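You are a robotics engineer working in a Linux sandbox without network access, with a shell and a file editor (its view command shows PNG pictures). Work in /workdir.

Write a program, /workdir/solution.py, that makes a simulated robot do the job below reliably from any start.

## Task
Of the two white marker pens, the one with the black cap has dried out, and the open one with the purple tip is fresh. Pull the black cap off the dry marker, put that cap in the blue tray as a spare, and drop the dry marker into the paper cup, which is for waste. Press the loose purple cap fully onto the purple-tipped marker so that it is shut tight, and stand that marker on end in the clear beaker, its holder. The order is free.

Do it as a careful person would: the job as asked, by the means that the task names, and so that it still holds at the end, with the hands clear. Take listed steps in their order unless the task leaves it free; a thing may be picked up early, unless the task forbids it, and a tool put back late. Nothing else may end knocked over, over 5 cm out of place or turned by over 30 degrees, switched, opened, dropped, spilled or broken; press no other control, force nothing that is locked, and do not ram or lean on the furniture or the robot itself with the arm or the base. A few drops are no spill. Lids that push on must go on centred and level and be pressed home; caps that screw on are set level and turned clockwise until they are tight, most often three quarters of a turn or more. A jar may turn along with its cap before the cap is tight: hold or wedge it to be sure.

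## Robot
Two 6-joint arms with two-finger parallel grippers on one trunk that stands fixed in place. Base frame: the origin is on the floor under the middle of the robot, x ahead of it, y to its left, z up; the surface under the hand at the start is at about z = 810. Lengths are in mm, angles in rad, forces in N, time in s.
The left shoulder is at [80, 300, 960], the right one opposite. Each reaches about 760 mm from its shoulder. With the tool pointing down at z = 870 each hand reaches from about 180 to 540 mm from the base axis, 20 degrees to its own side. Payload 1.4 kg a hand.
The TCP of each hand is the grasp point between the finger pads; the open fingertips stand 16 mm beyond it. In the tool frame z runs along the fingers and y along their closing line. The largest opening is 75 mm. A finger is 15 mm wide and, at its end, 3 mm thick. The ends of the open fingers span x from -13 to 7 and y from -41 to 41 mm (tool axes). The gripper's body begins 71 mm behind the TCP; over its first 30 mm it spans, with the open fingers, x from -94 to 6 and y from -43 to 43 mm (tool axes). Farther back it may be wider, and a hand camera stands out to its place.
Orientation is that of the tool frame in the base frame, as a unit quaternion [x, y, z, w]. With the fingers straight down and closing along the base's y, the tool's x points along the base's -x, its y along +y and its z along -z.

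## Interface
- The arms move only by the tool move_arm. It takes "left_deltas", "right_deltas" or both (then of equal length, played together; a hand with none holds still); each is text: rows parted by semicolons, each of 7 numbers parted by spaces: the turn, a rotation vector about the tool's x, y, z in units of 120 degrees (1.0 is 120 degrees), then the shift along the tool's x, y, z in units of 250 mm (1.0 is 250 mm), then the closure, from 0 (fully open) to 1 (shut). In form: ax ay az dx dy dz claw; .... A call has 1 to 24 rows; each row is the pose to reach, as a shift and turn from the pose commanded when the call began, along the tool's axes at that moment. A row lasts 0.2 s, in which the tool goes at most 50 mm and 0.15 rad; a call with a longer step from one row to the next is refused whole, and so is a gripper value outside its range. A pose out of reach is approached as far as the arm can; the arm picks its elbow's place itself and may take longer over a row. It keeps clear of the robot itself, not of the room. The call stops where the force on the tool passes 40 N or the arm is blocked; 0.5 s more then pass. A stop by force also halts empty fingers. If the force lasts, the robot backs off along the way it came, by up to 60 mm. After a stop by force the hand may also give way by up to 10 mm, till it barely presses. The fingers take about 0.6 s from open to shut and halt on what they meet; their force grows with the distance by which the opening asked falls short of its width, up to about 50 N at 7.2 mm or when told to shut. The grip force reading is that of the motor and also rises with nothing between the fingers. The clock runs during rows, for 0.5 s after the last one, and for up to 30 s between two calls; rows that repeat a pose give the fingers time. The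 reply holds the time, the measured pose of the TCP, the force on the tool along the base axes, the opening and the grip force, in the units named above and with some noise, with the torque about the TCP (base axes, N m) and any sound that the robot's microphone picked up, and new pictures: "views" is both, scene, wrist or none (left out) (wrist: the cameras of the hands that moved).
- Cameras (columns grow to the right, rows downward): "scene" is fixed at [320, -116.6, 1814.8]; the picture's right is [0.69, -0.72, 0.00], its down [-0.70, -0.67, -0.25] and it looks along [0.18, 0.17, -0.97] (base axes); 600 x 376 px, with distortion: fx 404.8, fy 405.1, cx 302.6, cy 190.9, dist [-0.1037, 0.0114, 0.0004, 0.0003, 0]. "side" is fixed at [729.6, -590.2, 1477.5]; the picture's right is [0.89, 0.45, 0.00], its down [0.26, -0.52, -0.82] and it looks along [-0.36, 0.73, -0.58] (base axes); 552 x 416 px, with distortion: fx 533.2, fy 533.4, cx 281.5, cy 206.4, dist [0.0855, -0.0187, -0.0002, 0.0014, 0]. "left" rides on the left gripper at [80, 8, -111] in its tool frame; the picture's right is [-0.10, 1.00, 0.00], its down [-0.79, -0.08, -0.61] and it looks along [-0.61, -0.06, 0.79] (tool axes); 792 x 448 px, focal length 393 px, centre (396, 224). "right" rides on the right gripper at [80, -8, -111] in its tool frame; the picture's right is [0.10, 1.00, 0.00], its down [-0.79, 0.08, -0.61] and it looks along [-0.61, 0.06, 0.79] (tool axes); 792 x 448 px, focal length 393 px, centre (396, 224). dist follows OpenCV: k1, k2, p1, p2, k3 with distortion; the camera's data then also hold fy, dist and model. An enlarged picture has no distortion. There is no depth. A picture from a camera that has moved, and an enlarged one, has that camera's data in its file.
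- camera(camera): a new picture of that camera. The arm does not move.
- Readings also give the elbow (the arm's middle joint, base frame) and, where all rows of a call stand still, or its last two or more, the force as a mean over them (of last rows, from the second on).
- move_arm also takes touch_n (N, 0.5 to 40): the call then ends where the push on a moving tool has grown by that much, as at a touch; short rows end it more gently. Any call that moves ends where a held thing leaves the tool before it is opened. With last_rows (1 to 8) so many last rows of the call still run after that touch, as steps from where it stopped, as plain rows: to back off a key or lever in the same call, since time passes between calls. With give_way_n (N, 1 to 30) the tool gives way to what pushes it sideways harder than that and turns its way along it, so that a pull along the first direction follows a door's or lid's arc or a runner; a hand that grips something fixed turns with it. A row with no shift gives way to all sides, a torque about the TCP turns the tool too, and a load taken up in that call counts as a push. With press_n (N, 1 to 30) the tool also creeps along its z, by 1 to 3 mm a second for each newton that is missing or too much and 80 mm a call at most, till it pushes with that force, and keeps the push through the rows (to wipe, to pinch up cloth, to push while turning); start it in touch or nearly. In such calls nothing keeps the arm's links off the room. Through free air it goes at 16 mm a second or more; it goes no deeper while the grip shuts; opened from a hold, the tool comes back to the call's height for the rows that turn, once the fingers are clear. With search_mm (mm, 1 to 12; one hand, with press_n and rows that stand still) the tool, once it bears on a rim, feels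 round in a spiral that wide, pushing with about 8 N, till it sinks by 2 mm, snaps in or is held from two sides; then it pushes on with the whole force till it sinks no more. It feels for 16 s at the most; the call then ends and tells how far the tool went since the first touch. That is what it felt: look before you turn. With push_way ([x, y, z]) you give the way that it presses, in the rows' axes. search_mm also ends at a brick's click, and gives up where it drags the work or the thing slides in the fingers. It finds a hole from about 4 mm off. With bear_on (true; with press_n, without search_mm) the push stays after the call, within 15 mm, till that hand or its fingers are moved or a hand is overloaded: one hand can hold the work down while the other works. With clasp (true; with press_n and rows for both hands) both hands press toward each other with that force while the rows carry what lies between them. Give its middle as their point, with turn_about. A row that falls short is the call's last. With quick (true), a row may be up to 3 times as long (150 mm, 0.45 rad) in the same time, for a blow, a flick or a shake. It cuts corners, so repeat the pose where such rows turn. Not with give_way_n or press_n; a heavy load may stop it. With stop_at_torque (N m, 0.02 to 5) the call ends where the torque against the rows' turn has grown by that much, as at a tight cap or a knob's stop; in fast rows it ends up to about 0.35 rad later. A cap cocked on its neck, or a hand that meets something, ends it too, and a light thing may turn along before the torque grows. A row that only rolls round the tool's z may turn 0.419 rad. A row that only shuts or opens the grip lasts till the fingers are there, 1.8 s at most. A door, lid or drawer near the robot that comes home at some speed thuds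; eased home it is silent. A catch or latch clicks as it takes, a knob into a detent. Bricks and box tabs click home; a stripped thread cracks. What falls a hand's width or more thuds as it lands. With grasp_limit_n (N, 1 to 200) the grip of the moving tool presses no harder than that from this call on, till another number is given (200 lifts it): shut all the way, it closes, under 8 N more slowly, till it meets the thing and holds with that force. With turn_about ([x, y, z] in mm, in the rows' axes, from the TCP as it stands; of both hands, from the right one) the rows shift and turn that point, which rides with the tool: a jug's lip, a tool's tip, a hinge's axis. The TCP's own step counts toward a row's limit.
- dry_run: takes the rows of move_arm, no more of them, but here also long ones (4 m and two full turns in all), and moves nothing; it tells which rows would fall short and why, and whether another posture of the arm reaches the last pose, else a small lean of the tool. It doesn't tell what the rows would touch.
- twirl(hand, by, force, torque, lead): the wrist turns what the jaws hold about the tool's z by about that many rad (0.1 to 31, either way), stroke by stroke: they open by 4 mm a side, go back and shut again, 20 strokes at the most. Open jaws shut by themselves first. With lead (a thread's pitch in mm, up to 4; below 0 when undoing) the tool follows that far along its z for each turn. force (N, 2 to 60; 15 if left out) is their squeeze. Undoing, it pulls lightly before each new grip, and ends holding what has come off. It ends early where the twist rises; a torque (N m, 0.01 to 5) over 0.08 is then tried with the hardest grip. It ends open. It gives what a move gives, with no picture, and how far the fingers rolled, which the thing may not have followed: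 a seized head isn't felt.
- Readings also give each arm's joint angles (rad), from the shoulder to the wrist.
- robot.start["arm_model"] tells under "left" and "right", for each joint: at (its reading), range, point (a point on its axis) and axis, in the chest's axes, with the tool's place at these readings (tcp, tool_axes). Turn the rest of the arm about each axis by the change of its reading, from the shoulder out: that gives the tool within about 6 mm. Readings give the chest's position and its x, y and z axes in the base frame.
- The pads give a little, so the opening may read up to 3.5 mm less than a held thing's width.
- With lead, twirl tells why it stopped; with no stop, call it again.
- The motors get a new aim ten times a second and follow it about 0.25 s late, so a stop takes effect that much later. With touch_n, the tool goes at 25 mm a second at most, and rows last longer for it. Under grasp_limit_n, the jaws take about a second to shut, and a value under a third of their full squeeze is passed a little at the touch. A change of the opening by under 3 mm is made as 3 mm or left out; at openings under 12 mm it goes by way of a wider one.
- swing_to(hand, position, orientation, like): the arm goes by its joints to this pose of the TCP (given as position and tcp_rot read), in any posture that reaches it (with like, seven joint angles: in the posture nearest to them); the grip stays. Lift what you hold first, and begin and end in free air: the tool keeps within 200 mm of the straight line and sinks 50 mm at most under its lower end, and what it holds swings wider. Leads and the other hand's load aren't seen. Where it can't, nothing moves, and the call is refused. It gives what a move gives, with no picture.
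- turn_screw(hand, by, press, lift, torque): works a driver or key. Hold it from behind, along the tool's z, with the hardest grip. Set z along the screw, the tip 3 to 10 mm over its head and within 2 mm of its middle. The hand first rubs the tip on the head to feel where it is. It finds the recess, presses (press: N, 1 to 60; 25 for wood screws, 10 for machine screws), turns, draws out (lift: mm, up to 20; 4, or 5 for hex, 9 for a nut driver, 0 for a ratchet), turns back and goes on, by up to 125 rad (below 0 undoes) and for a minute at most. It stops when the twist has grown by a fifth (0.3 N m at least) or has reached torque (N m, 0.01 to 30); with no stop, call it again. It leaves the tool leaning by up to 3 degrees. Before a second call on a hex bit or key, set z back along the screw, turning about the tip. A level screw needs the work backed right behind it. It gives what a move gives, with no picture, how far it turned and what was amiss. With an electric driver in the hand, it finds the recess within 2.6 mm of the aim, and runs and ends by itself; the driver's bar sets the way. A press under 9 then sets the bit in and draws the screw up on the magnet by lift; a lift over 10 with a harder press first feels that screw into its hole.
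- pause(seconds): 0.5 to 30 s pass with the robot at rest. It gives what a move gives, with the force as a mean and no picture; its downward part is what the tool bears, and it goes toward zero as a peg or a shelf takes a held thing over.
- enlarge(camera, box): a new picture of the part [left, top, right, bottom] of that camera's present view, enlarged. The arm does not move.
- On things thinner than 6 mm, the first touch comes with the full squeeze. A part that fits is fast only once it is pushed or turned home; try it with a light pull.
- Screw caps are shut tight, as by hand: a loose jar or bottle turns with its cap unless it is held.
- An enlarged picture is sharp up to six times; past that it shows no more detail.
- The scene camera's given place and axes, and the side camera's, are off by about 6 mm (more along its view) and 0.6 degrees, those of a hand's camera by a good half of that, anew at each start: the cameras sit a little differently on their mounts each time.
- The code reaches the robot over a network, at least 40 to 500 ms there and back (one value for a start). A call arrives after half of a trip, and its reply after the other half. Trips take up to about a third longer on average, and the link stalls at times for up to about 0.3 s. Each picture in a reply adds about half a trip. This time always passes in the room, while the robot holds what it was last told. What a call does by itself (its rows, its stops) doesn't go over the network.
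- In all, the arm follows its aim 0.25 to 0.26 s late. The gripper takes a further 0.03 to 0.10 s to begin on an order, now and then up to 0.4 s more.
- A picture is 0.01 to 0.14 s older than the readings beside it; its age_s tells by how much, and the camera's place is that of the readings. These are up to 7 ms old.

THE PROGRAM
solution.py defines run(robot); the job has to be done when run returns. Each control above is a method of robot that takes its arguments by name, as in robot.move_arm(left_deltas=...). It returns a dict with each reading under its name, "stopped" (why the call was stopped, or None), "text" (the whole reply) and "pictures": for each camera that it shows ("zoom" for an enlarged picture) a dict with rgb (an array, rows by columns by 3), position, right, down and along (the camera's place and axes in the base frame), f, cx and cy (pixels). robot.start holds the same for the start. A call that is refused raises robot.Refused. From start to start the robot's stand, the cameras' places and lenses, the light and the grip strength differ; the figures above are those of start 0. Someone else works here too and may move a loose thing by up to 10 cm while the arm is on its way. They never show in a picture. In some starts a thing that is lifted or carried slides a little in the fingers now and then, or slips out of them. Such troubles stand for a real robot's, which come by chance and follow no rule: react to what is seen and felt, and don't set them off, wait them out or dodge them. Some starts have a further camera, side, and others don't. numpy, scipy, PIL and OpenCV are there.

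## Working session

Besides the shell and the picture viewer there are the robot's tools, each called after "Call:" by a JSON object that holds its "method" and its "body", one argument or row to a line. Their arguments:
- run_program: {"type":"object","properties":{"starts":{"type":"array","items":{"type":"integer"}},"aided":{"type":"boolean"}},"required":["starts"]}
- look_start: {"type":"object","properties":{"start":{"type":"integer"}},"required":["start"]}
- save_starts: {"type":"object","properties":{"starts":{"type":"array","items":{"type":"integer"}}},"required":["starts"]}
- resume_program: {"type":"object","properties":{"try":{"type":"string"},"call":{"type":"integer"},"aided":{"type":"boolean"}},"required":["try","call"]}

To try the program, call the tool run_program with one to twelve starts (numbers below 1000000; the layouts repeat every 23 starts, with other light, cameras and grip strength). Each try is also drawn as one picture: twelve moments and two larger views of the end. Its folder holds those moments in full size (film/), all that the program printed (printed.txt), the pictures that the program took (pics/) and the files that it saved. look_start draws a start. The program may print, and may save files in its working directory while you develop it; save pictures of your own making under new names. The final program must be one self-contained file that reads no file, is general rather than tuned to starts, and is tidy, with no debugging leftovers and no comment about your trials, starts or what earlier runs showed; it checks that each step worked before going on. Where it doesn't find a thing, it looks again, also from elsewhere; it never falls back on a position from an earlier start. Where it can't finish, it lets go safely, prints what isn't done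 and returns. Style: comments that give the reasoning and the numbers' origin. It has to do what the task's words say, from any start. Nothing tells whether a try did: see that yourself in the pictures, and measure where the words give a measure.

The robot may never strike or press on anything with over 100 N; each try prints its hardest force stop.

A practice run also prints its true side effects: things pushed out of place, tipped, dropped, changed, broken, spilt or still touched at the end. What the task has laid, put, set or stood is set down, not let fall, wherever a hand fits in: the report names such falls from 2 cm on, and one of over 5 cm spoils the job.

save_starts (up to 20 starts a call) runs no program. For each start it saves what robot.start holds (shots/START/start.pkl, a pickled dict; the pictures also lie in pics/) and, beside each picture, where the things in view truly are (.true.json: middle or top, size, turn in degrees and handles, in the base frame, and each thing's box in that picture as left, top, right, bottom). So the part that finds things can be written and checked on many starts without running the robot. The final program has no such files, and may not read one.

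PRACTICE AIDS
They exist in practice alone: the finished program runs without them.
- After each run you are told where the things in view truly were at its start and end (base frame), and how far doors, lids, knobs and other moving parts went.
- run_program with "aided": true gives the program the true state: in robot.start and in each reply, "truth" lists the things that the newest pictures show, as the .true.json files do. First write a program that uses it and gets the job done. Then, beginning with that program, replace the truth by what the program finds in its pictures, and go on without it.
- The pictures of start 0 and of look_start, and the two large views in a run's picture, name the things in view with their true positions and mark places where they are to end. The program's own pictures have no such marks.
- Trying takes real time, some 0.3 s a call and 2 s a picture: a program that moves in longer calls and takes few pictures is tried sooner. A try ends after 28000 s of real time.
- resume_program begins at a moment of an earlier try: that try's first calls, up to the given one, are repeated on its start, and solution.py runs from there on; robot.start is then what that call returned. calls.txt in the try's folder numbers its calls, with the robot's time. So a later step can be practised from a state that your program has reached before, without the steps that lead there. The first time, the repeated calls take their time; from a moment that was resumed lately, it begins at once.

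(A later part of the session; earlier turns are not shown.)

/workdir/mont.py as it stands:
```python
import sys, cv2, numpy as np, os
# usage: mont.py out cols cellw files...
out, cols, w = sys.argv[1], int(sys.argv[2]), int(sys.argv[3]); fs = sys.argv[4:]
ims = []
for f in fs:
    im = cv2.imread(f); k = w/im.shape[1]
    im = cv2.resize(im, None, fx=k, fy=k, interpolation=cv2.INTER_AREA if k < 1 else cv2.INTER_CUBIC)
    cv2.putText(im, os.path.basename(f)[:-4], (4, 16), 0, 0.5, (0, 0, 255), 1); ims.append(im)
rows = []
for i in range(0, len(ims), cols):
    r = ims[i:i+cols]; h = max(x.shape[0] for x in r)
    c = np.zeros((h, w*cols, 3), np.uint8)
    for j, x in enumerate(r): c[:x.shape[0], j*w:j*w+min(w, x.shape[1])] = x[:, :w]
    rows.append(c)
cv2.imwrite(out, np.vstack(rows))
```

```bash
cd /workdir && cat src/a_head.py src/d_world.py src/f_body.py src/i_lookout.py
```

```text
"""Uncap and bin the dry marker, keep its cap, cap the fresh marker and stand it in the beaker.

Lengths are in mm, angles in rad, forces in N; places are in the base frame unless noted.
"""
import contextlib
import copy
import functools
import itertools
import math
from collections import Counter, namedtuple

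import cv2
import numpy as np
from scipy import ndimage
from scipy.spatial.distance import cdist
from scipy.spatial.transform import Rotation

DESK = 810.0                      # height of the desk top, from the robot's description
UP = np.array([0.0, 0.0, 1.0])
deg = math.radians

# Sizes of the things, measured in enlarged pictures.
RADIUS = 9.0                      # barrel and cap
BARREL = 90.5                     # white part, from the butt to the shoulder
NECK, NECK_RADIUS = 16.5, 6.0     # coloured part that the cap slides over
NIB = 27.5                        # shoulder to the point of the felt tip
CAP = 43.0
VESSELS = {'cup': (112.0, 44.0, 31.0), 'beaker': (130.0, 50.0, 50.0)}     # height, radius of rim and of foot
TRAY_SIDES, TRAY_HEIGHT = (180.0, 260.0), 70.0
FLOORS = {'cup': 8.0, 'beaker': 4.0, 'tray': 3.0}                         # inner floor over the desk
HOMES = {'purple marker': 'beaker', 'black cap': 'tray', 'black marker': 'cup'}


class Setback(Exception):
    """A step did not work out; the caller tidies up, looks again and goes on from what it sees."""


class Halted(Setback):
    """A move ended before its goal: by force, or at the end of the arm's reach."""


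# ---------------------------------------------------------------- geometry

def unit(v):
    v = np.asarray(v, float)
    return v / max(np.linalg.norm(v), 1e-9)


def flat(v):
    return unit([v[0], v[1], 0.0])


def heading(angle):
    return np.array([math.cos(angle), math.sin(angle), 0.0])


def angle_between(u, v):
    return math.acos(np.clip(unit(u) @ unit(v), -1, 1))


def rot(vector):
    return cv2.Rodrigues(np.asarray(vector, float))[0]


def rotvec(R):
    return Rotation.from_matrix(R).as_rotvec()


def frame(z, x):
    """Rotation whose third axis is z and whose first axis is as near to x as can be."""
    z = unit(z)
    x = unit(np.asarray(x, float) - np.dot(x, z) * z)
    return np.column_stack([x, np.cross(z, x), z])


def pose(R, p):
    T = np.eye(4)
    T[:3, :3], T[:3, 3] = R, p
    return T


def inverse(T):
    return pose(T[:3, :3].T, -T[:3, :3].T @ T[:3, 3])


def apply(T, points):
    return np.asarray(points, float) @ T[:3, :3].T + T[:3, 3]


def shifted(T, shift):
    return pose(T[:3, :3], T[:3, 3] + shift)


def apart(A, B):
    """Distance and angle between two poses."""
    return np.linalg.norm(A[:3, 3] - B[:3, 3]), np.linalg.norm(rotvec(A[:3, :3].T @ B[:3, :3]))


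def between(A, B, t):
    turn = rotvec(A[:3, :3].T @ B[:3, :3])
    return pose(A[:3, :3] @ rot(turn * t), A[:3, 3] + (B[:3, 3] - A[:3, 3]) * t)


def leaning(camera_side, lean):
    """Hand orientation: fingers down and tilted by lean away from the side that the camera is on."""
    h, c, s = flat(camera_side), math.cos(lean), math.sin(lean)
    return frame(-UP * c - h * s, h * c - UP * s)


class Rod(namedtuple('Rod', 'point axis')):
    """Pose of a marker (point: its shoulder, axis: towards the tip) or of a cap (point: its
    mouth, axis: towards the shut end). A cap that is home has the same Rod as its marker."""

    def at(self, s):
        return self.point + np.multiply.outer(s, self.axis)

    def moved(self, T):
        return Rod(apply(T, self.point), T[:3, :3] @ self.axis)

    def shifted(self, shift):
        return Rod(self.point + shift, self.axis)

    def reversed(self, s):
        """The same line from its other end, which lies s along the axis."""
        return Rod(self.at(s), -self.axis)


def hand_for(held, goal, closing):
    """Hand pose that brings a held Rod (tool frame) to goal, the fingers closing along closing."""
    R = frame(goal.axis, closing) @ frame(held.axis, [0, 1, 0]).T
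    return pose(R, goal.point - R @ held.point)


# ---------------------------------------------------------------- what stands on the desk

class Vessel(namedtuple('Vessel', 'centre radius foot')):
    """An upright round container: the middle and radius of its rim, and the radius of its foot."""

    def distance(self, points, hollow=False):
        over = points[:, 2] - self.centre[2]
        wall = np.interp(points[:, 2], [DESK, self.centre[2]], [self.foot, self.radius])
        aside = np.linalg.norm(points[:, :2] - self.centre[:2], axis=1)
        aside = np.maximum(aside - self.radius - 1, wall - 3 - aside if hollow else 0)
        return np.hypot(np.maximum(aside, 0), np.maximum(over, 0))

    def contains(self, point):
        return bool(np.linalg.norm((point - self.centre)[:2]) < self.radius)

    def marks(self):
        return self.centre + self.radius * np.array([heading(angle) for angle in np.arange(12) * np.pi / 6])

    def shifted(self, shift):
        return self._replace(centre=self.centre + shift)


class Tray(namedtuple('Tray', 'centre axes half')):
    """An open box: the middle of its rim, the directions of its sides (rows) and their half lengths."""

    @property
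    def whole(self):
        """Whether it has its full size, rather than being cut by a picture's edge or by an arm."""
        return bool((np.abs(np.sort(2 * self.half) - TRAY_SIDES) < 25).all())

    def distance(self, points, hollow=False):
        beyond = np.abs((points - self.centre) @ self.axes.T) - self.half
        aside = np.linalg.norm(np.maximum(beyond, 0), axis=1)
        if hollow:
            aside = np.maximum(aside, -beyond.max(1) - 6)
        return np.hypot(aside, np.maximum(points[:, 2] - self.centre[2], 0))

    def contains(self, point):
        return bool((np.abs(self.axes @ (point - self.centre)) < self.half).all())

    def marks(self):
        return self.centre + np.array(list(itertools.product((-1, 0, 1), repeat=2))) * self.half @ self.axes

    def shifted(self, shift):
        return self._replace(centre=self.centre + shift)


class Item(namedtuple('Item', 'rod colour barrel capped')):
    """A marker (barrel is true), with or without its cap, or a loose cap."""

    @property
    def name(self):
        return self.colour + (' marker' if self.barrel else ' cap')

    @property
    def span(self):
        return (-BARREL if self.barrel else 0.0), (CAP if self.capped else NIB)

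    @property
    def shape(self):
        return marker_shape(self.colour, self.capped) if self.barrel else cap_shape(self.colour)

    @property
    def centre(self):
        return self.rod.at(sum(self.span) / 2)

    @property
    def standing(self):
        return abs(self.rod.axis[2]) > 0.7

    @property
    def by_cap(self):
        """Of a held thing: whether the fingers are on its cap."""
        return self.capped and self.rod.point @ self.rod.axis < 0

    @property
    def width(self):
        """Of a held thing: its size between the pads."""
        return CAP if abs(self.rod.axis[1]) > 0.7 else 2 * RADIUS

    def balls(self):
        """Centres and radii of balls that fill the thing."""
        start, stop = self.span[0] + RADIUS, self.span[1] - RADIUS
        centres = self.rod.at(np.linspace(start, stop, int((stop - start) / 9) + 2))
        return centres, np.full(len(centres), RADIUS)

    def distance(self, points, hollow=False):
        s = np.clip((points - self.rod.point) @ self.rod.axis, self.span[0] + 6, self.span[1] - 6)
        return np.linalg.norm(points - self.rod.at(s), axis=1) - RADIUS

    def marks(self):
        return self.balls()[0]

    def lowest(self):
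        return self.rod.at(np.array(self.span))[:, 2].min() - RADIUS * math.hypot(*self.rod.axis[:2])

    def placed(self, rod):
        return self._replace(rod=rod)

    def shifted(self, shift):
        return self.placed(self.rod.shifted(shift))


class World:
    """What is known to stand on the desk, by name."""

    def __init__(self):
        self.things = {}
        self.containers = {}                      # where last seen: they stay obstacles even while they are not found
        self.bounds = None                        # least and greatest x and y at which things have been seen

    def clear(self):
        self.things, self.containers, self.bounds = {}, {}, None

    def enter(self, name, thing):
        """Note where a thing has been found, or with None that it has not."""
        self.things.pop(name, None)
        if thing:
            self.things[name] = thing
            if not isinstance(thing, Item):
                self.containers[name] = thing
            marks = thing.marks()[:, :2] if self.bounds is None else np.vstack([thing.marks()[:, :2], self.bounds])
            self.bounds = np.array([marks.min(0), marks.max(0)])

    def covers(self, points):
        """Which points lie about where the job's things are, and so on the desk rather than on other gear."""
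        if self.bounds is None:
            return np.ones(points.shape[:-1], bool)
        return ((points[..., :2] > self.bounds[0] - [160, 80]) & (points[..., :2] < self.bounds[1] + [60, 80])).all(-1)

    def surroundings(self, points):
        """Distances to what is not part of the job.

        The beam that carries the arms reaches about 150 mm ahead and up to z = 900, with a mast in its
        middle. The desk is only known to be free where the job's things are: behind them rises the
        console, and to either side stands other gear, up to 110 mm high.
        """
        x, y, z = points.T
        gaps = [np.hypot(np.maximum(x - 150, 0), np.maximum(z - 900, 0)), np.hypot(x, y) - 50]
        if self.bounds is not None:
            (front, right), (back, left) = self.bounds
            beyond = np.maximum([front + 15 - x, np.minimum(y - right, left - y) + 15, z - DESK - 110], 0)
            gaps += [back + 45 - x, np.linalg.norm(beyond, axis=0)]
        return gaps

    def clearance(self, balls, skip=(), hollow=None, desk=True):
        centres, radii = balls
        gaps = self.surroundings(centres) + [centres[:, 2] - DESK] * desk
        gaps += [thing.distance(centres, name == hollow) for name, thing in (self.containers | self.things).items() if name not in skip]
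        return float((np.min(gaps, 0) - radii).min())


def joined(*sets):
    return np.vstack([centres for centres, _ in sets]), np.concatenate([radii for _, radii in sets])


def separation(one, other):
    """Least distance between two sets of balls."""
    return float((cdist(one[0], other[0]) - one[1][:, None] - other[1]).min())


# ---------------------------------------------------------------- moving and looking

PLAY = 14.0                       # opening beyond a thing's width that frees it


class Body:
    """The robot's controls in terms of poses, with routes that keep clear of the world."""

    def __init__(self, robot, world):
        self.robot, self.world = robot, world
        self.left, self.right = self.arms = Arm('left', robot.start), Arm('right', robot.start)
        self.cameras = robot.start['pictures']
        self.gains = {camera: white_balance(pic['rgb']) for camera, pic in self.cameras.items()}
        self.overhead = self.cameras['scene']
        self.random = np.random.default_rng(0)
        self.heard = ''                           # the latest sound
        self.misses = Counter()                   # how often each kind of grasp has failed
        self.room = 50.0                          # kept while travelling: the arm's lag, and its error until calibrated

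    def other(self, arm):
        return self.right if arm is self.left else self.left

    def call(self, control, **arguments):
        try:
            reply = getattr(self.robot, control)(**arguments)
        except self.robot.Refused as refusal:
            raise Setback(f'{control} was refused: {refusal}') from refusal
        for arm in self.arms:
            arm.read(reply)
        self.heard = next((line for line in reply['text'].split('\n') if line.startswith('heard')), self.heard)
        return reply

    def resync(self, arm):
        """Rows count from the commanded pose, which a halt leaves uncertain; swing_to sets it outright."""
        arm.command, arm.aim = arm.pose, Aim(arm.reading, np.zeros(6))
        with contextlib.suppress(Setback):
            self.call('swing_to', hand=arm.name, position=arm.reading[:3, 3].tolist(), like=arm.readings,
                      orientation=Rotation.from_matrix(arm.reading[:3, :3]).as_quat().tolist())

    def camera_data(self, camera):
        if camera in ('left', 'right'):
            return getattr(self, camera).eye()
        return self.overhead if camera == 'scene' else self.cameras[camera]

    def developed(self, camera, pic):
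        """A picture with its colours balanced and its camera's place corrected."""
        return {**mounted(pic, camera_pose(self.camera_data(camera))), 'rgb': pic['rgb'] * self.gains[camera]}

    def picture(self, camera):
        return self.developed(camera, self.call('camera', camera=camera)['pictures'][camera])

    def enlarged(self, camera, centre, size):
        """An enlarged picture that holds a square of the given size round a place."""
        data = self.camera_data(camera)
        height, width = data['rgb'].shape[:2]
        right, down, _ = frame(centre - data['position'], data['right']).T
        u = project(data, [centre + (a * right + b * down) * size / 2 for a in (-1, 1) for b in (-1, 1)])
        half = max(np.ptp(u[:, 0]) / width, np.ptp(u[:, 1]) / height, 1 / 6) * np.array([width, height]) / 2
        low, high = np.maximum(u.mean(0) - half, 0), np.minimum(u.mean(0) + half, [width, height])
        if (high - low).min() < 20 or (centre - data['position']) @ data['along'] < 20:
            raise Setback(f'the {camera} camera does not see the place')
        return self.developed(camera, self.call('enlarge', camera=camera, box=[int(v) for v in (*low, *high)])['pictures']['zoom'])

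    def close_up(self, camera, centre, size):
        return View(self.enlarged(camera, centre, size), centre, size)

    def blockers(self):
        return joined(*(arm.balls(arm.pose) for arm in self.arms))

    def play(self, paths):
        """Lead one arm or both through equally long lists of poses."""
        for first in range(0, len(next(iter(paths.values()))), 24):
            parts = {arm: path[first:first + 24] for arm, path in paths.items()}
            aims = {arm: arm.aims(part) for arm, part in parts.items()}
            reply = self.call('move_arm', **{arm.name + '_deltas': arm.rows(aims[arm]) for arm in parts})
            for arm, part in parts.items():
                arm.command, arm.aim = part[-1], aims[arm][-1]
            if reply['stopped'] or 'out of reach' in reply['text']:
                for arm in parts:
                    self.resync(arm)
                if reply['stopped'] or any(apart(arm.pose, part[-1])[0] > 20 for arm, part in parts.items()):
                    self.check_grips()
< truncated lines 377-391 >
...rm.pose[:3, :3].T))
        return pose(turn @ arm.command[:3, :3], arm.command[:3, 3] + gain * (goal[:3, 3] - arm.pose[:3, 3]))

    def settle(self, goals, tolerance=1.5):
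        """Take up sag and friction until the readings show the goals; only for hands that touch nothing."""
        for _ in range(6):
            off = {arm: self.corrected(arm, goal, 0.7) for arm, goal in goals.items()
                   if np.hypot(*np.multiply(apart(arm.pose, goal), (1, 50))) > tolerance}
            if not off:
                return
            if any(apart(command, goals[arm])[0] > 30 for arm, command in off.items()):
                raise Setback('a hand is held back by something')
            self.glide(off, rest=1)

    def reach(self, goals, step=15.0, tolerance=1.5):
        """A short straight move to where the readings show the goals."""
        self.glide({arm: self.corrected(arm, goal) for arm, goal in goals.items()}, step)
        self.settle(goals, tolerance)

    def lower(self, arm, distance):
        """Go down by up to distance, till the hand stops following; the push is then about 3 N."""
        floor, stalled = arm.pose[2, 3] - distance, 0
        for _ in range(int(distance / 3) + 4):
            before = arm.pose[2, 3]
            if before < floor + 1 or stalled == 2:
                break
            self.glide({arm: shifted(arm.command, -3 * UP)}, rest=1)
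            # Friction can hold the joints back for one step, but hardly for two.
            stalled = stalled + 1 if before - arm.pose[2, 3] < 1.5 else 0

    def grip(self, arm, opening):
        arm.opening = opening
        self.play({arm: [arm.command] * 3})

    def seize(self, arm, held):
        """Shut the fingers on a thing (tool frame), and open them again if their gap shows that they have missed it."""
        opening = arm.opening
        self.grip(arm, 0)
        if not held.width - 5 < arm.gap < held.width + 3:         # the pads give by up to 3.5 mm
            self.grip(arm, opening)
            raise Setback(f'the fingers missed the {held.name}')
        arm.held = held

    def release(self, arm):
        self.grip(arm, max(arm.opening, (arm.held.width if arm.held else 2 * RADIUS) + PLAY))
        arm.held = None

    def check_grips(self):
        """Notice things that have slipped out: the fingers read 16 to 18 mm on a barrel or cap."""
        lost = [arm for arm in self.arms if arm.held and arm.gap < 11]
        names = ' and the '.join(arm.held.name for arm in lost)
        for arm in lost:
            arm.held = None
        if lost:
            raise Setback(f'the {names} slipped out of the fingers')

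    def solid(self, arm, T=None, held=None):
        """Balls that cover an arm and what it holds."""
        T, held = arm.pose if T is None else T, held or arm.held
        if held:
            return joined(arm.balls(T, held.width), held.placed(held.rod.moved(T)).balls())
        return arm.balls(T, max(arm.gap, arm.opening))

    def route(self, arm, goal):
        """Poses that lead to goal by straight stretches in joint space, round whatever is in the way."""
        chain, partner = arm.chain, self.solid(self.other(arm))
        start, end = arm.angles(arm.command), arm.angles(goal)

        def room(T):
            balls = self.solid(arm, T)
            return min(self.world.clearance(balls), separation(balls, partner))

        def length(a, b):
            # Rows stay well under their limits of 50 mm and 0.15 rad.
            distance, angle = apart(chain.tool_at(a), chain.tool_at(b))
            return max(distance / 28, angle / 0.09, np.abs(a - b).max() / 0.06)

        def stretch(a, b):
            return [chain.tool_at(q) for q in np.linspace(a, b, int(length(a, b)) + 2)[1:]]

        # Near its ends a route need not be roomier than they are.
        ends = [(T, room(T) - 2) for T in (arm.command, goal)]
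        if room(goal) < 1:
            raise Setback(f'no room for the {arm.name} arm where it is wanted')

        def free(T):
            return room(T) >= min(self.room, *(least + 0.15 * apart(T, near)[0] for near, least in ends))

        def risk(corners):
            """How far a held thing gets towards the desk's edge or above the things, where a fall would be worse."""
            if not arm.held or self.world.bounds is None:
                return 0.0
            x, _, z = np.transpose([arm.carried(chain.tool_at(q)).centre for a, b in zip(corners, corners[1:]) for q in np.linspace(a, b, 4)])
            return max(min(x[0], x[-1], self.world.bounds[0, 0] + 20) - x.min(), 0) + max(z.max() - max(z[0], z[-1]), 0) / 3

        tries = [[start, end]]
        for spread in np.geomspace(0.04, 0.5, 400):
            shares = np.sort(self.random.uniform(0, 1, self.random.integers(1, 3)))
            vias = [start + t * (end - start) + self.random.normal(0, spread, 6) - [0, spread / 2, 0, 0, 0, 0] for t in shares]
            if all(chain.slack(q) > 0.05 for q in vias):
                tries.append([start, *vias, end])
        for corners in sorted(tries, key=lambda c: sum(np.abs(a - b).sum() for a, b in zip(c, c[1:])) + risk(c) / 25):
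            if all(free(chain.tool_at(q)) for q in corners[1:-1]):
                stretches = [stretch(a, b) for a, b in zip(corners, corners[1:])]
                if all(free(T) for poses in stretches for T in poses):
                    return [T for poses in stretches for T in poses + poses[-1:]]
        raise Setback(f'no free way for the {arm.name} arm')

    def travel(self, arm, goal, tolerance=3.0):
        self.play({arm: self.route(arm, goal)})
        self.settle({arm: goal}, tolerance)
        self.check_grips()


# ---------------------------------------------------------------- keeping the world up to date

class Lookout:
    """Finds the things on the desk: a rough search in a whole picture, then a fit in an enlarged one."""

    def __init__(self, body):
        self.body, self.world = body, body.world
        self.first = None                         # the first overhead picture that showed the dry marker, and that marker
        self.bare = {}                            # by vessel: the edges within its rim when it was first seen, empty
        self.glimpse = None                       # as much of the tray as the latest search for it has shown
        self.mirages = []                         # places at which a look from close by has found nothing

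    def hidden(self, points, camera='scene', balls=None):
        """Which points lie outside a camera's picture, or behind the arms and what they hold."""
        data, balls = self.body.camera_data(camera), balls or joined(*map(self.body.solid, self.body.arms))
        return hidden_by(points, data['position'], balls, 12) | ~in_picture(data, points)

    def survey(self, names, camera, pic):
        """Look for the named things in a camera's picture. What is hidden keeps its place; what is not found is forgotten."""
        markers = functools.cache(lambda: marker_candidates(pic, self.world))
        for name in names:
            old = self.world.things.get(name)
            colour, _, kind = name.rpartition(' ')
            if old and (camera != 'scene' or self.hidden(old.marks()).mean() > (0.35 if kind in VESSELS else 0.1)):
                continue
            if kind == 'tray':
                self.glimpse = find_tray(pic)
                found = [self.glimpse] if self.glimpse and self.glimpse.whole else []
            elif kind == 'marker':
                found = self.markers(camera, colour, pic, old, markers)
            elif kind == 'cap':
                found = self.caps(camera, colour, pic, old)
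            else:
                found = self.vessels(camera, name, pic)
            thing = next(filter(None, found), None)
            self.world.enter(name, None if thing and self.within_home(name, thing, pic['position']) else thing)
            if thing and camera == 'scene':
                if name in VESSELS and name not in self.bare:
                    self.bare[name] = self.edges_within(thing)
                if name == 'black marker' and self.first is None:
                    self.first = pic, thing

    def within_home(self, name, item, eye):
        """Whether a thing that seems to lie on the desk is in its container, or shows through its opening."""
        home = self.world.things.get(HOMES.get(name))
        if home is None:
            return False
        at_rim = item.centre + (eye - item.centre) * (home.centre[2] - item.centre[2]) / (eye[2] - item.centre[2])
        return home.contains(item.centre) or home.contains(at_rim)

    def edges_within(self, vessel):
        """The area of clear edges within a vessel's rim, in mm2; a marker that stands in it adds 250 or more."""
        centre = vessel.centre
        plan = Plan(self.body.enlarged('scene', centre, 170), centre[2], 1.0, centre[:2] - 50, centre[:2] + 50)
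        inside = np.linalg.norm(plan.places - centre, axis=-1) < vessel.radius - 6
        return int((ndimage.gaussian_gradient_magnitude(plan.maps['white'], 1.0)[inside] > 0.04).sum())

    def occupied(self, name, camera, pic):
        """Whether a camera shows something new in a container."""
        home = self.world.things.get(name)
        if home is None:
            return False
        if name == 'tray':
            return any(map(home.contains, self.spots(camera, 'black', pic)))
        return camera == 'scene' and not self.hidden(home.marks()).any() and self.edges_within(home) > self.bare.get(name, 0) + 130

    def spots(self, camera, colour, pic):
        """The patches in a picture that could be a loose cap, without those on the robot or on the furniture."""
        return [spot for spot in spot_candidates(pic, colour, self.world)
                if not self.hidden(spot[None], camera)[0] and not self.fixture(camera, colour, pic, spot)]

    def fixture(self, camera, colour, pic, spot):
        """Whether a black spot in an overhead picture was dark from the start, as knobs, sockets and handles are."""
        if (camera, colour) != ('scene', 'black') or self.first is None or self.first[1].distance(spot[None])[0] < 20:
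            return False
        then, now = (sample(colour_maps(p['rgb'])['white'], project(pic, spot[None]))[0] for p in (self.first[0], pic))
        return then - now < 0.3

    def vessels(self, camera, name, pic):
        _, radius, foot = VESSELS[name]
        old, cup = self.world.containers.get(name), name != 'cup' and self.world.things.get('cup')
        for guess in vessel_candidates(pic, name, old):
            if (cup and cup.distance(guess[None])[0] < radius - 12
                    or self.hidden(Vessel(guess, radius, foot).marks(), camera).mean() > 0.5):
                continue
            centre, clarity, warmth = fit_rim(self.body.enlarged(camera, guess, 170), guess, radius)
            stayed = old and np.linalg.norm(centre - old.centre) < 8
            # Where it could be either vessel: the paper cup is cream inside, while the desk shows through the beaker.
            if clarity > (0.25 if stayed else 0.35) and (stayed or cup or (warmth > 0.06) == (name == 'cup')):
                yield Vessel(centre, radius, foot)

    def tray_unmoved(self, camera):
        """Whether a line just inside the tray's rim is still blue wherever a camera sees it."""
        tray, pic = self.world.things['tray'], self.body.picture(camera)
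        steps = np.linspace(-1, 1, 9)
        line = np.array([(a, b) for a in steps for b in steps if max(abs(a), abs(b)) == 1])
        points = tray.centre + line * (tray.half - 22) @ tray.axes
        points = points[~self.hidden(points, camera)]
        return len(points) == 0 or (~is_blue(sample(pic['rgb'], project(pic, points)))).sum() < 4

    def best_fit(self, camera, items, reach):
        """Of several things that may lie at one place, the one that fits best, if it shows whole and fits well."""
        if any(self.hidden(item.marks(), camera).mean() > 0.1 for item in items):
            return None
        view = self.body.close_up(camera, items[0].centre, np.ptp(items[0].span) + 2 * reach + 30)
        fits = [(fit_rod(view, item.shape, item.rod, Doubt(reach, UP, 0.3, 0.005, 0.0 if item.standing else 0.14),
                         self.body.blockers()), item) for item in items]
        fit, item = max(fits, key=lambda pair: pair[0].quality)
        if fit.quality < CLEAR + 0.1:             # a search tries many places, so it has to be stricter
            return None
        if sum(np.linalg.norm(place - item.placed(fit.rod).centre) < 12 for place in self.mirages) > 1:
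            return None
        return item.placed(right_way_round(view, fit.rod) if item.name == 'purple cap' and not item.standing else fit.rod)

    def markers(self, camera, colour, pic, old, candidates):
        def fit(rod):
            return self.best_fit(camera, [Item(rod, colour, True, capped) for capped in (True, False)], 12)

        if old:
            yield fit(old.rod)
        yield from (fit(rod) for rod in candidates()[colour] if not self.fixture(camera, colour, pic, rod.at(NECK / 2)))

    def caps(self, camera, colour, pic, old):
        if old:
            yield self.best_fit(camera, [old], 8)
        marker = self.world.things.get(colour + ' marker')
        for spot in self.spots(camera, colour, pic)[:12]:
            if marker and marker.distance(spot[None])[0] < 2:
                continue
            middle = np.r_[spot[:2], DESK + RADIUS]
            rods = [Rod(np.r_[spot[:2], DESK], UP)] + [Rod(middle - CAP / 2 * heading(a), heading(a)) for a in np.arange(12) * np.pi / 12]
            yield self.best_fit(camera, [Item(rod, colour, False, True) for rod in rods], 10)

    def sight(self, arm, item):
        """The thing as the hand's camera shows it from close by."""
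        view = self.body.close_up(arm.name, item.centre, np.ptp(item.span) + 70)
        fit = fit_rod(view, item.shape, item.rod, Doubt(24, UP, 5, 0.06, 0.11), arm.balls(arm.pose))
        if fit.quality < 0.45:
            self.mirages.append(item.centre)
            raise Setback(f'the {item.name} is no longer where it was')
        # The thing rests on the desk; a height or a tilt in the fit is the hand's own error.
        middle, axis = fit.rod.at(sum(item.span) / 2), item.rod.axis if item.standing else flat(fit.rod.axis)
        return item.placed(Rod(np.r_[middle[:2], item.centre[2]] - sum(item.span) / 2 * axis, axis))

    def carries(self, arm, shape):
        """Whether the overhead camera or the hand's own shows a part of this shape on what the hand holds."""
        rod = arm.carried().rod
        centre = rod.at((shape[0].start + shape[-1].stop) / 2)
        return any(fit_rod(self.body.close_up(camera, centre, 150), shape, rod, Doubt(20, None, 3, 0.03, 0.16),
                           self.body.blockers()).quality > CLEAR
                   for camera in ('scene', arm.name) if in_picture(self.body.camera_data(camera), centre))
```

```bash
cd /workdir && ls runs/040_start100 | head -80; ls runs/040_start100/pics | head -80; sed -n 68,90p runs/040_start100/calls.txt | cut -c1-260; grep rim runs/040_start100/trace.txt | cut -c1-200 | head -40
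```

```text
calls.txt
film
film.png
fit000.png
fit001.png
fit002.png
fit003.png
fit004.png
fit005.png
fit006.png
fit007.png
fit008.png
fit009.png
fit010.png
fit011.png
fit012.png
fit013.png
fit014.png
fit015.png
fit016.png
fit017.png
fit018.png
fit019.png
fit020.png
fit021.png
fit022.png
fit023.png
fit024.png
fit025.png
fit026.png
fit027.png
fit028.png
fit029.png
fit030.png
fit031.png
fit032.png
fit033.png
fit034.png
fit035.png
fit036.png
fit037.png
fit038.png
fit039.png
fit040.png
fit041.png
fit042.png
fit043.png
fit044.png
fit045.png
fit046.png
fit047.png
fit048.png
fit049.png
fit050.png
pics
printed.txt
solution.py
trace.txt
000_left.json
000_left.png
000_right.json
000_right.png
000_scene.json
000_scene.png
000_side.json
000_side.png
007_scene.json
007_scene.png
008_zoom.json
008_zoom.png
009_zoom.json
009_zoom.png
010_zoom.json
010_zoom.png
011_zoom.json
011_zoom.png
012_zoom.json
012_zoom.png
014_zoom.json
014_zoom.png
015_zoom.json
015_zoom.png
019_left.json
019_left.png
023_left.json
023_left.png
027_left.json
027_left.png
030_left.json
030_left.png
033_left.json
033_left.png
040_right.json
040_right.png
044_right.json
044_right.png
050_right.json
050_right.png
056_right.json
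056_right.png
060_right.json
060_right.png
063_scene.json
063_scene.png
064_zoom.json
064_zoom.png
065_zoom.json
065_zoom.png
066_zoom.json
066_zoom.png
067_zoom.json
067_zoom.png
068_zoom.json
068_zoom.png
069_zoom.json
069_zoom.png
071_zoom.json
071_zoom.png
076_scene.json
076_scene.png
077_zoom.json
077_zoom.png
078_zoom.json
078_zoom.png
079_zoom.json
079_zoom.png
083_zoom.json
083_zoom.png
090_scene.json
090_scene.png
091_zoom.json
091_zoom.png
092_zoom.json
092_zoom.png
093_zoom.json
093_zoom.png
100_scene.json
100_scene.png
68 195.3 s move_arm
69 197.1 s move_arm
70 197.6 s camera
71 198.3 s enlarge
72 199.2 s enlarge
73 200.1 s enlarge
74 204.3 s move_arm
75 210.6 s move_arm
76 214.0 s move_arm
77 215.4 s move_arm
78 216.8 s move_arm
79 217.2 s camera
80 217.9 s enlarge
81 218.7 s enlarge
82 220.9 s move_arm
83 226.7 s move_arm
84 229.5 s move_arm
85 230.0 s camera
86 230.7 s enlarge
87 231.5 s enlarge
88 232.3 s enlarge
89 233.1 s enlarge
90 236.6 s move_arm
[6 16s]       rim 44.0 [571. 120. 922.] clarity 0.71 warmth 0.13
[8 19s]       rim 50.0 [ 510. -162.  940.] clarity 0.65 warmth 0.02
[15 57s]       rim 44.0 [567.24 112.9  922.  ] clarity 0.74 warmth 0.13
[15 57s]       rim 50.0 [ 511.6  -165.74  940.  ] clarity 0.09 warmth -0.01
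[18 71s]       rim 44.0 [560.41 103.6  922.  ] clarity 0.04 warmth -0.06
[18 71s]       rim 50.0 [ 514.06 -173.39  940.  ] clarity 0.50 warmth -0.04
[21 84s]       rim 44.0 [567.24 110.36 922.  ] clarity 0.74 warmth 0.04
[23 93s]       rim 50.0 [ 518.24 -170.61  940.  ] clarity 0.49 warmth -0.06
[25 102s]       rim 50.0 [ 518.37 -174.32  940.  ] clarity 0.37 warmth -0.01
[30 134s]       rim 44.0 [571.32 101.9  922.  ] clarity 0.17 warmth -0.03
[30 134s]       rim 50.0 [ 511.84 -171.46  940.  ] clarity 0.36 warmth -0.00
[33 149s]       rim 44.0 [562.08 108.83 922.  ] clarity 0.62 warmth 0.05
[33 149s]       rim 50.0 [ 514.49 -168.56  940.  ] clarity 0.65 warmth -0.06
[37 170s]       rim 44.0 [570.08 109.12 922.  ] clarity 0.72 warmth 0.06
[37 170s]       rim 50.0 [ 510.32 -171.43  940.  ] clarity 0.16 warmth 0.00
[41 187s]       rim 44.0 [568.7  107.49 922.  ] clarity 0.70 warmth 0.06
[44 201s]       rim 44.0 [570.73 110.12 922.  ] clarity 0.68 warmth 0.07
[44 201s]       rim 50.0 [ 509.57 -182.68  940.  ] clarity -0.03 warmth -0.03
[47 211s]       rim 44.0 [570. 112. 922.] clarity 0.70 warmth 0.13
[49 213s]       rim 50.0 [ 511. -171.  940.] clarity 0.63 warmth 0.02
[58 243s]       rim 44.0 [570. 112. 922.] clarity 0.70 warmth 0.13
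[59 244s]       rim 50.0 [ 511. -171.  940.] clarity 0.63 warmth 0.02
[71 264s]       rim 44.0 [570. 112. 922.] clarity 0.69 warmth 0.13
[72 266s]       rim 50.0 [ 511. -171.  940.] clarity 0.63 warmth 0.02
[80 301s]       rim 44.0 [570.  99. 922.] clarity 0.09 warmth -0.00
[81 303s]       rim 50.0 [ 512. -170.  940.] clarity 0.58 warmth 0.02
[86 326s]       rim 44.0 [575.  99. 922.] clarity 0.10 warmth 0.00
[87 328s]       rim 50.0 [ 512. -170.  940.] clarity 0.59 warmth 0.02
[92 341s]       rim 44.0 [575.  99. 922.] clarity 0.10 warmth 0.00
[95 347s]       rim 44.0 [623.  51. 922.] clarity 0.52 warmth 0.00
[96 348s]       rim 44.0 [557. 113. 922.] clarity 0.03 warmth -0.01
[99 365s]       rim 44.0 [575. 125. 922.] clarity 0.03 warmth -0.11
[114 472s]       rim 44.0 [568. 100. 922.] clarity 0.11 warmth -0.15
[118 492s]       rim 44.0 [558. 105. 922.] clarity -0.02 warmth -0.08
[124 531s]       rim 44.0 [568. 102. 922.] clarity 0.12 warmth -0.00
[125 532s]       rim 50.0 [ 512. -170.  940.] clarity 0.58 warmth 0.02
[127 536s]       rim 44.0 [570.  99. 922.] clarity 0.12 warmth -0.00
[128 538s]       rim 50.0 [ 512. -170.  940.] clarity 0.59 warmth 0.02
[145 608s]       rim 44.0 [574. 103. 922.] clarity 0.09 warmth 0.00
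[146 609s]       rim 50.0 [ 511. -171.  940.] clarity 0.64 warmth 0.02
```

```bash
cd /workdir && ls runs/040_start100/pics/*.png | sed -n 36,70p; python mont.py v/m.png 2 800 runs/040_start100/pics/090_scene.png runs/040_start100/pics/100_scene.png runs/040_start100/pics/10[5-9]_scene.png runs/040_start100/pics/11[0-9]_side.png; grep -n "^\[7[3-9]\|^\[8[0-4]" runs/040_start100/trace.txt | cut -c1-330
```

```text
runs/040_start100/pics/090_scene.png
runs/040_start100/pics/091_zoom.png
runs/040_start100/pics/092_zoom.png
runs/040_start100/pics/093_zoom.png
runs/040_start100/pics/100_scene.png
runs/040_start100/pics/101_zoom.png
runs/040_start100/pics/102_zoom.png
runs/040_start100/pics/107_scene.png
runs/040_start100/pics/108_zoom.png
runs/040_start100/pics/109_zoom.png
runs/040_start100/pics/110_zoom.png
runs/040_start100/pics/111_zoom.png
runs/040_start100/pics/113_scene.png
runs/040_start100/pics/114_zoom.png
runs/040_start100/pics/115_zoom.png
runs/040_start100/pics/116_side.png
runs/040_start100/pics/117_zoom.png
runs/040_start100/pics/118_zoom.png
runs/040_start100/pics/120_left.png
runs/040_start100/pics/121_zoom.png
runs/040_start100/pics/125_left.png
runs/040_start100/pics/130_left.png
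runs/040_start100/pics/135_left.png
runs/040_start100/pics/138_left.png
runs/040_start100/pics/139_zoom.png
runs/040_start100/pics/143_left.png
runs/040_start100/pics/144_zoom.png
runs/040_start100/pics/150_scene.png
runs/040_start100/pics/151_zoom.png
runs/040_start100/pics/152_zoom.png
runs/040_start100/pics/153_scene.png
runs/040_start100/pics/154_zoom.png
runs/040_start100/pics/155_zoom.png
runs/040_start100/pics/173_scene.png
runs/040_start100/pics/174_zoom.png
83:[73 267s] /look -> None purple marker:purple marker [ 448.8 -120.2  819. ] [-0. -1.  0.] cup:[570. 112. 922.] beaker:[ 511. -171.  940.] tray:[501. 439. 880.] [129.  91.] black marker:black marker+ [418.8 131.7 819. ] [-0. -1. -0.] fit#38
84:[73 267s] plan_grasps purple marker [ 448.8 -120.2  819. ] [-0. -1.  0.] [1: left .. left] [3: -68 .. -42] -> [12: grasp(left turn 180 lean 38 s -68 o 42) .. grasp(left turn 180 lean 45 s -42 o 32)] 
85:[73 267s] pick purple marker [ 448.8 -120.2  819. ] [-0. -1.  0.] grasp(left turn 180 lean 38 s -68 o 42)
86:[73 267s]   stand_by right
87:[73 268s]       route n 12 from [410.  72. 892.] to [ 396. -194.  946.] xmin 396 zmax 946
88:[74 276s]     travel right T[ 390.5 -200.   960. ] z[ 0.34  0.36 -0.87] x[-0.59 -0.63 -0.5 ] -> None off 1.8
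89:[78 298s]   travel left T[448.8 -42.3 877.9] z[-0.   -0.62 -0.79] x[ 0.    0.79 -0.62] -> None off 2.5
90:[80 301s]       rim 44.0 [570.  99. 922.] clarity 0.09 warmth -0.00
91:[81 303s]       rim 50.0 [ 512. -170.  940.] clarity 0.58 warmth 0.02
92:[81 303s] /pick !! something has been moved near the purple marker
93:[81 303s] PRINT Setback: something has been moved near the purple marker
94:[81 303s] recover 
95:[81 303s] look 
96:[82 307s]   stand_by left
97:[84 323s]     travel left T[178.6 512.9 975. ] z[ 0.09  0.15 -0.98] x[-0.49 -0.85 -0.17] -> None off 2.5
```

View /workdir/v/m.png

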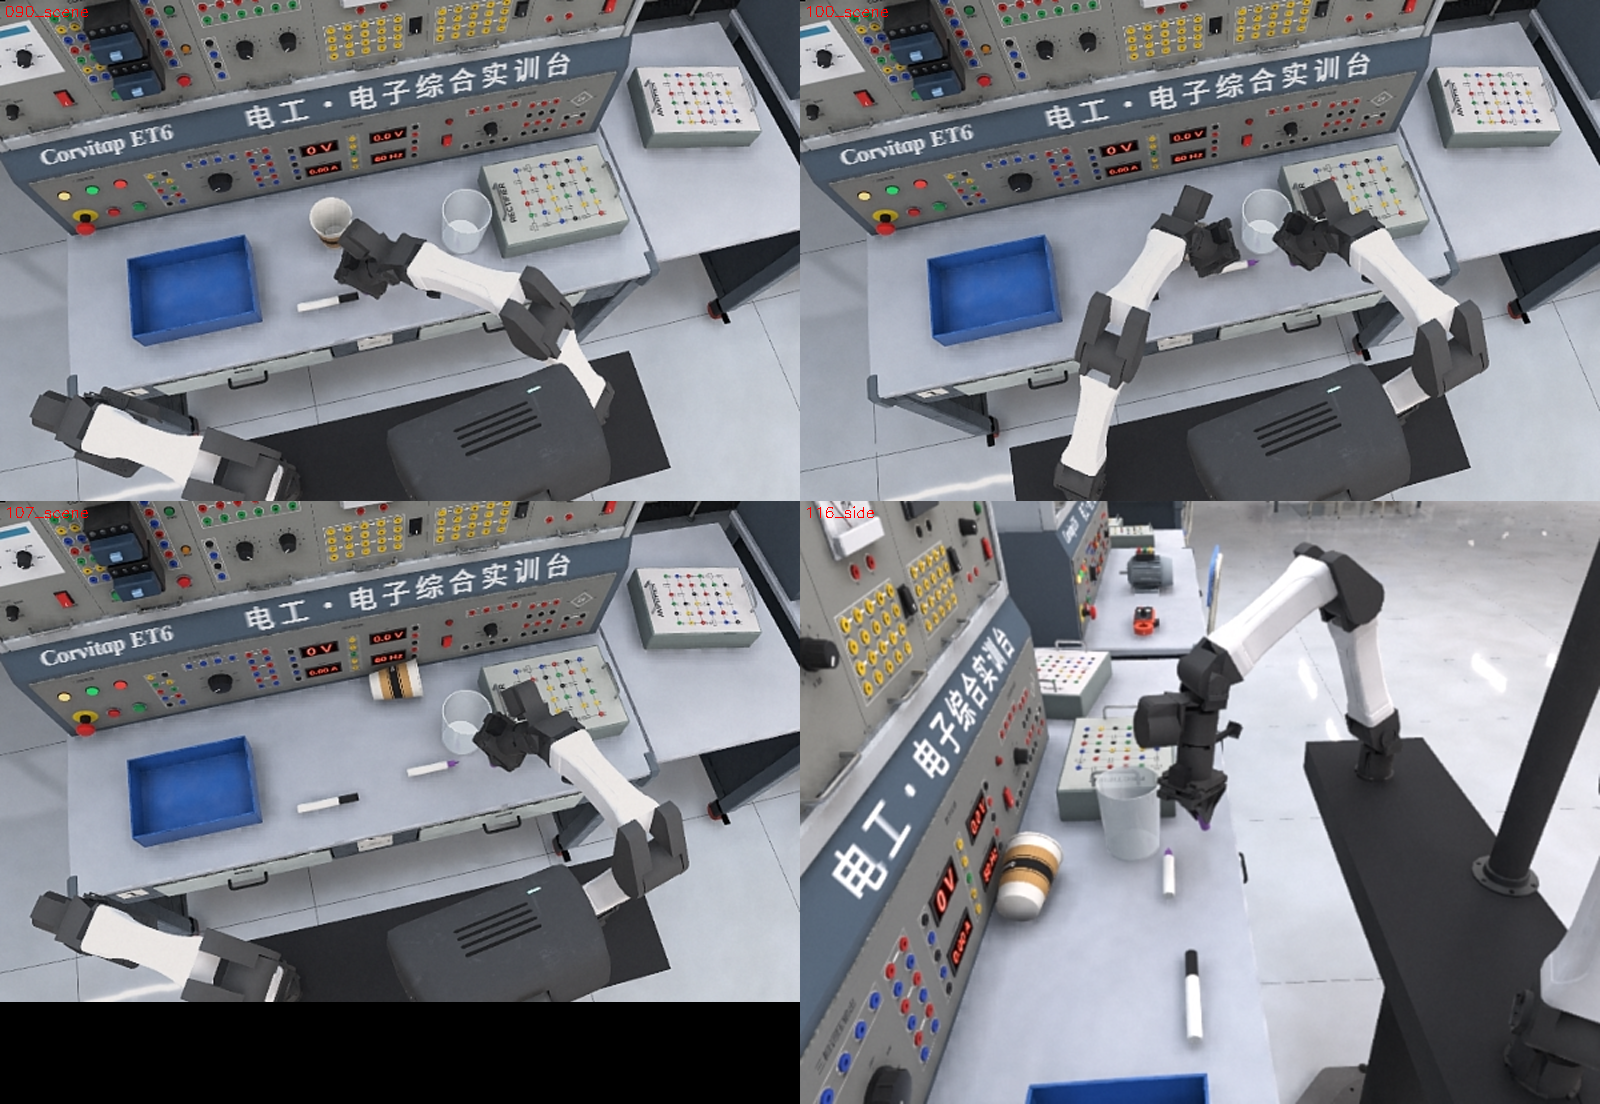

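```bash
cd /workdir && ls runs/040_start100/film; python - <<'E'
from PIL import Image
im=Image.open('runs/040_start100/pics/100_scene.png'); im.crop((200,90,420,230)).resize((1100,700),Image.LANCZOS).save('v/a.png')
E
python mont.py v/m.png 2 800 v/a.png runs/040_start100/pics/101_zoom.png runs/040_start100/pics/102_zoom.png runs/040_start100/pics/091_zoom.png; cat runs/040_start100/printed.txt | head -20
```

```text
00_0s.png
01_44s.png
02_104s.png
03_138s.png
04_182s.png
05_230s.png
06_334s.png
07_399s.png
08_420s.png
09_429s.png
10_441s.png
11_460s.png
[81] Setback: something has been moved near the purple marker
[125] Setback: something has been moved near the purple marker
[154] Setback: something has been moved near the purple cap
[162] Setback: something has been moved near the purple cap
[170] Setback: something has been moved near the purple cap
[178] Setback: something has been moved near the purple cap
[186] Setback: something has been moved near the purple cap
[194] Setback: something has been moved near the purple cap
[202] Setback: something has been moved near the purple cap
[210] Setback: something has been moved near the purple cap
[212] NOT DONE: the purple marker is not seen in the beaker.
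[212] NOT DONE: the black cap is not seen in the tray.
[212] NOT DONE: the black marker is not seen in the cup.
```

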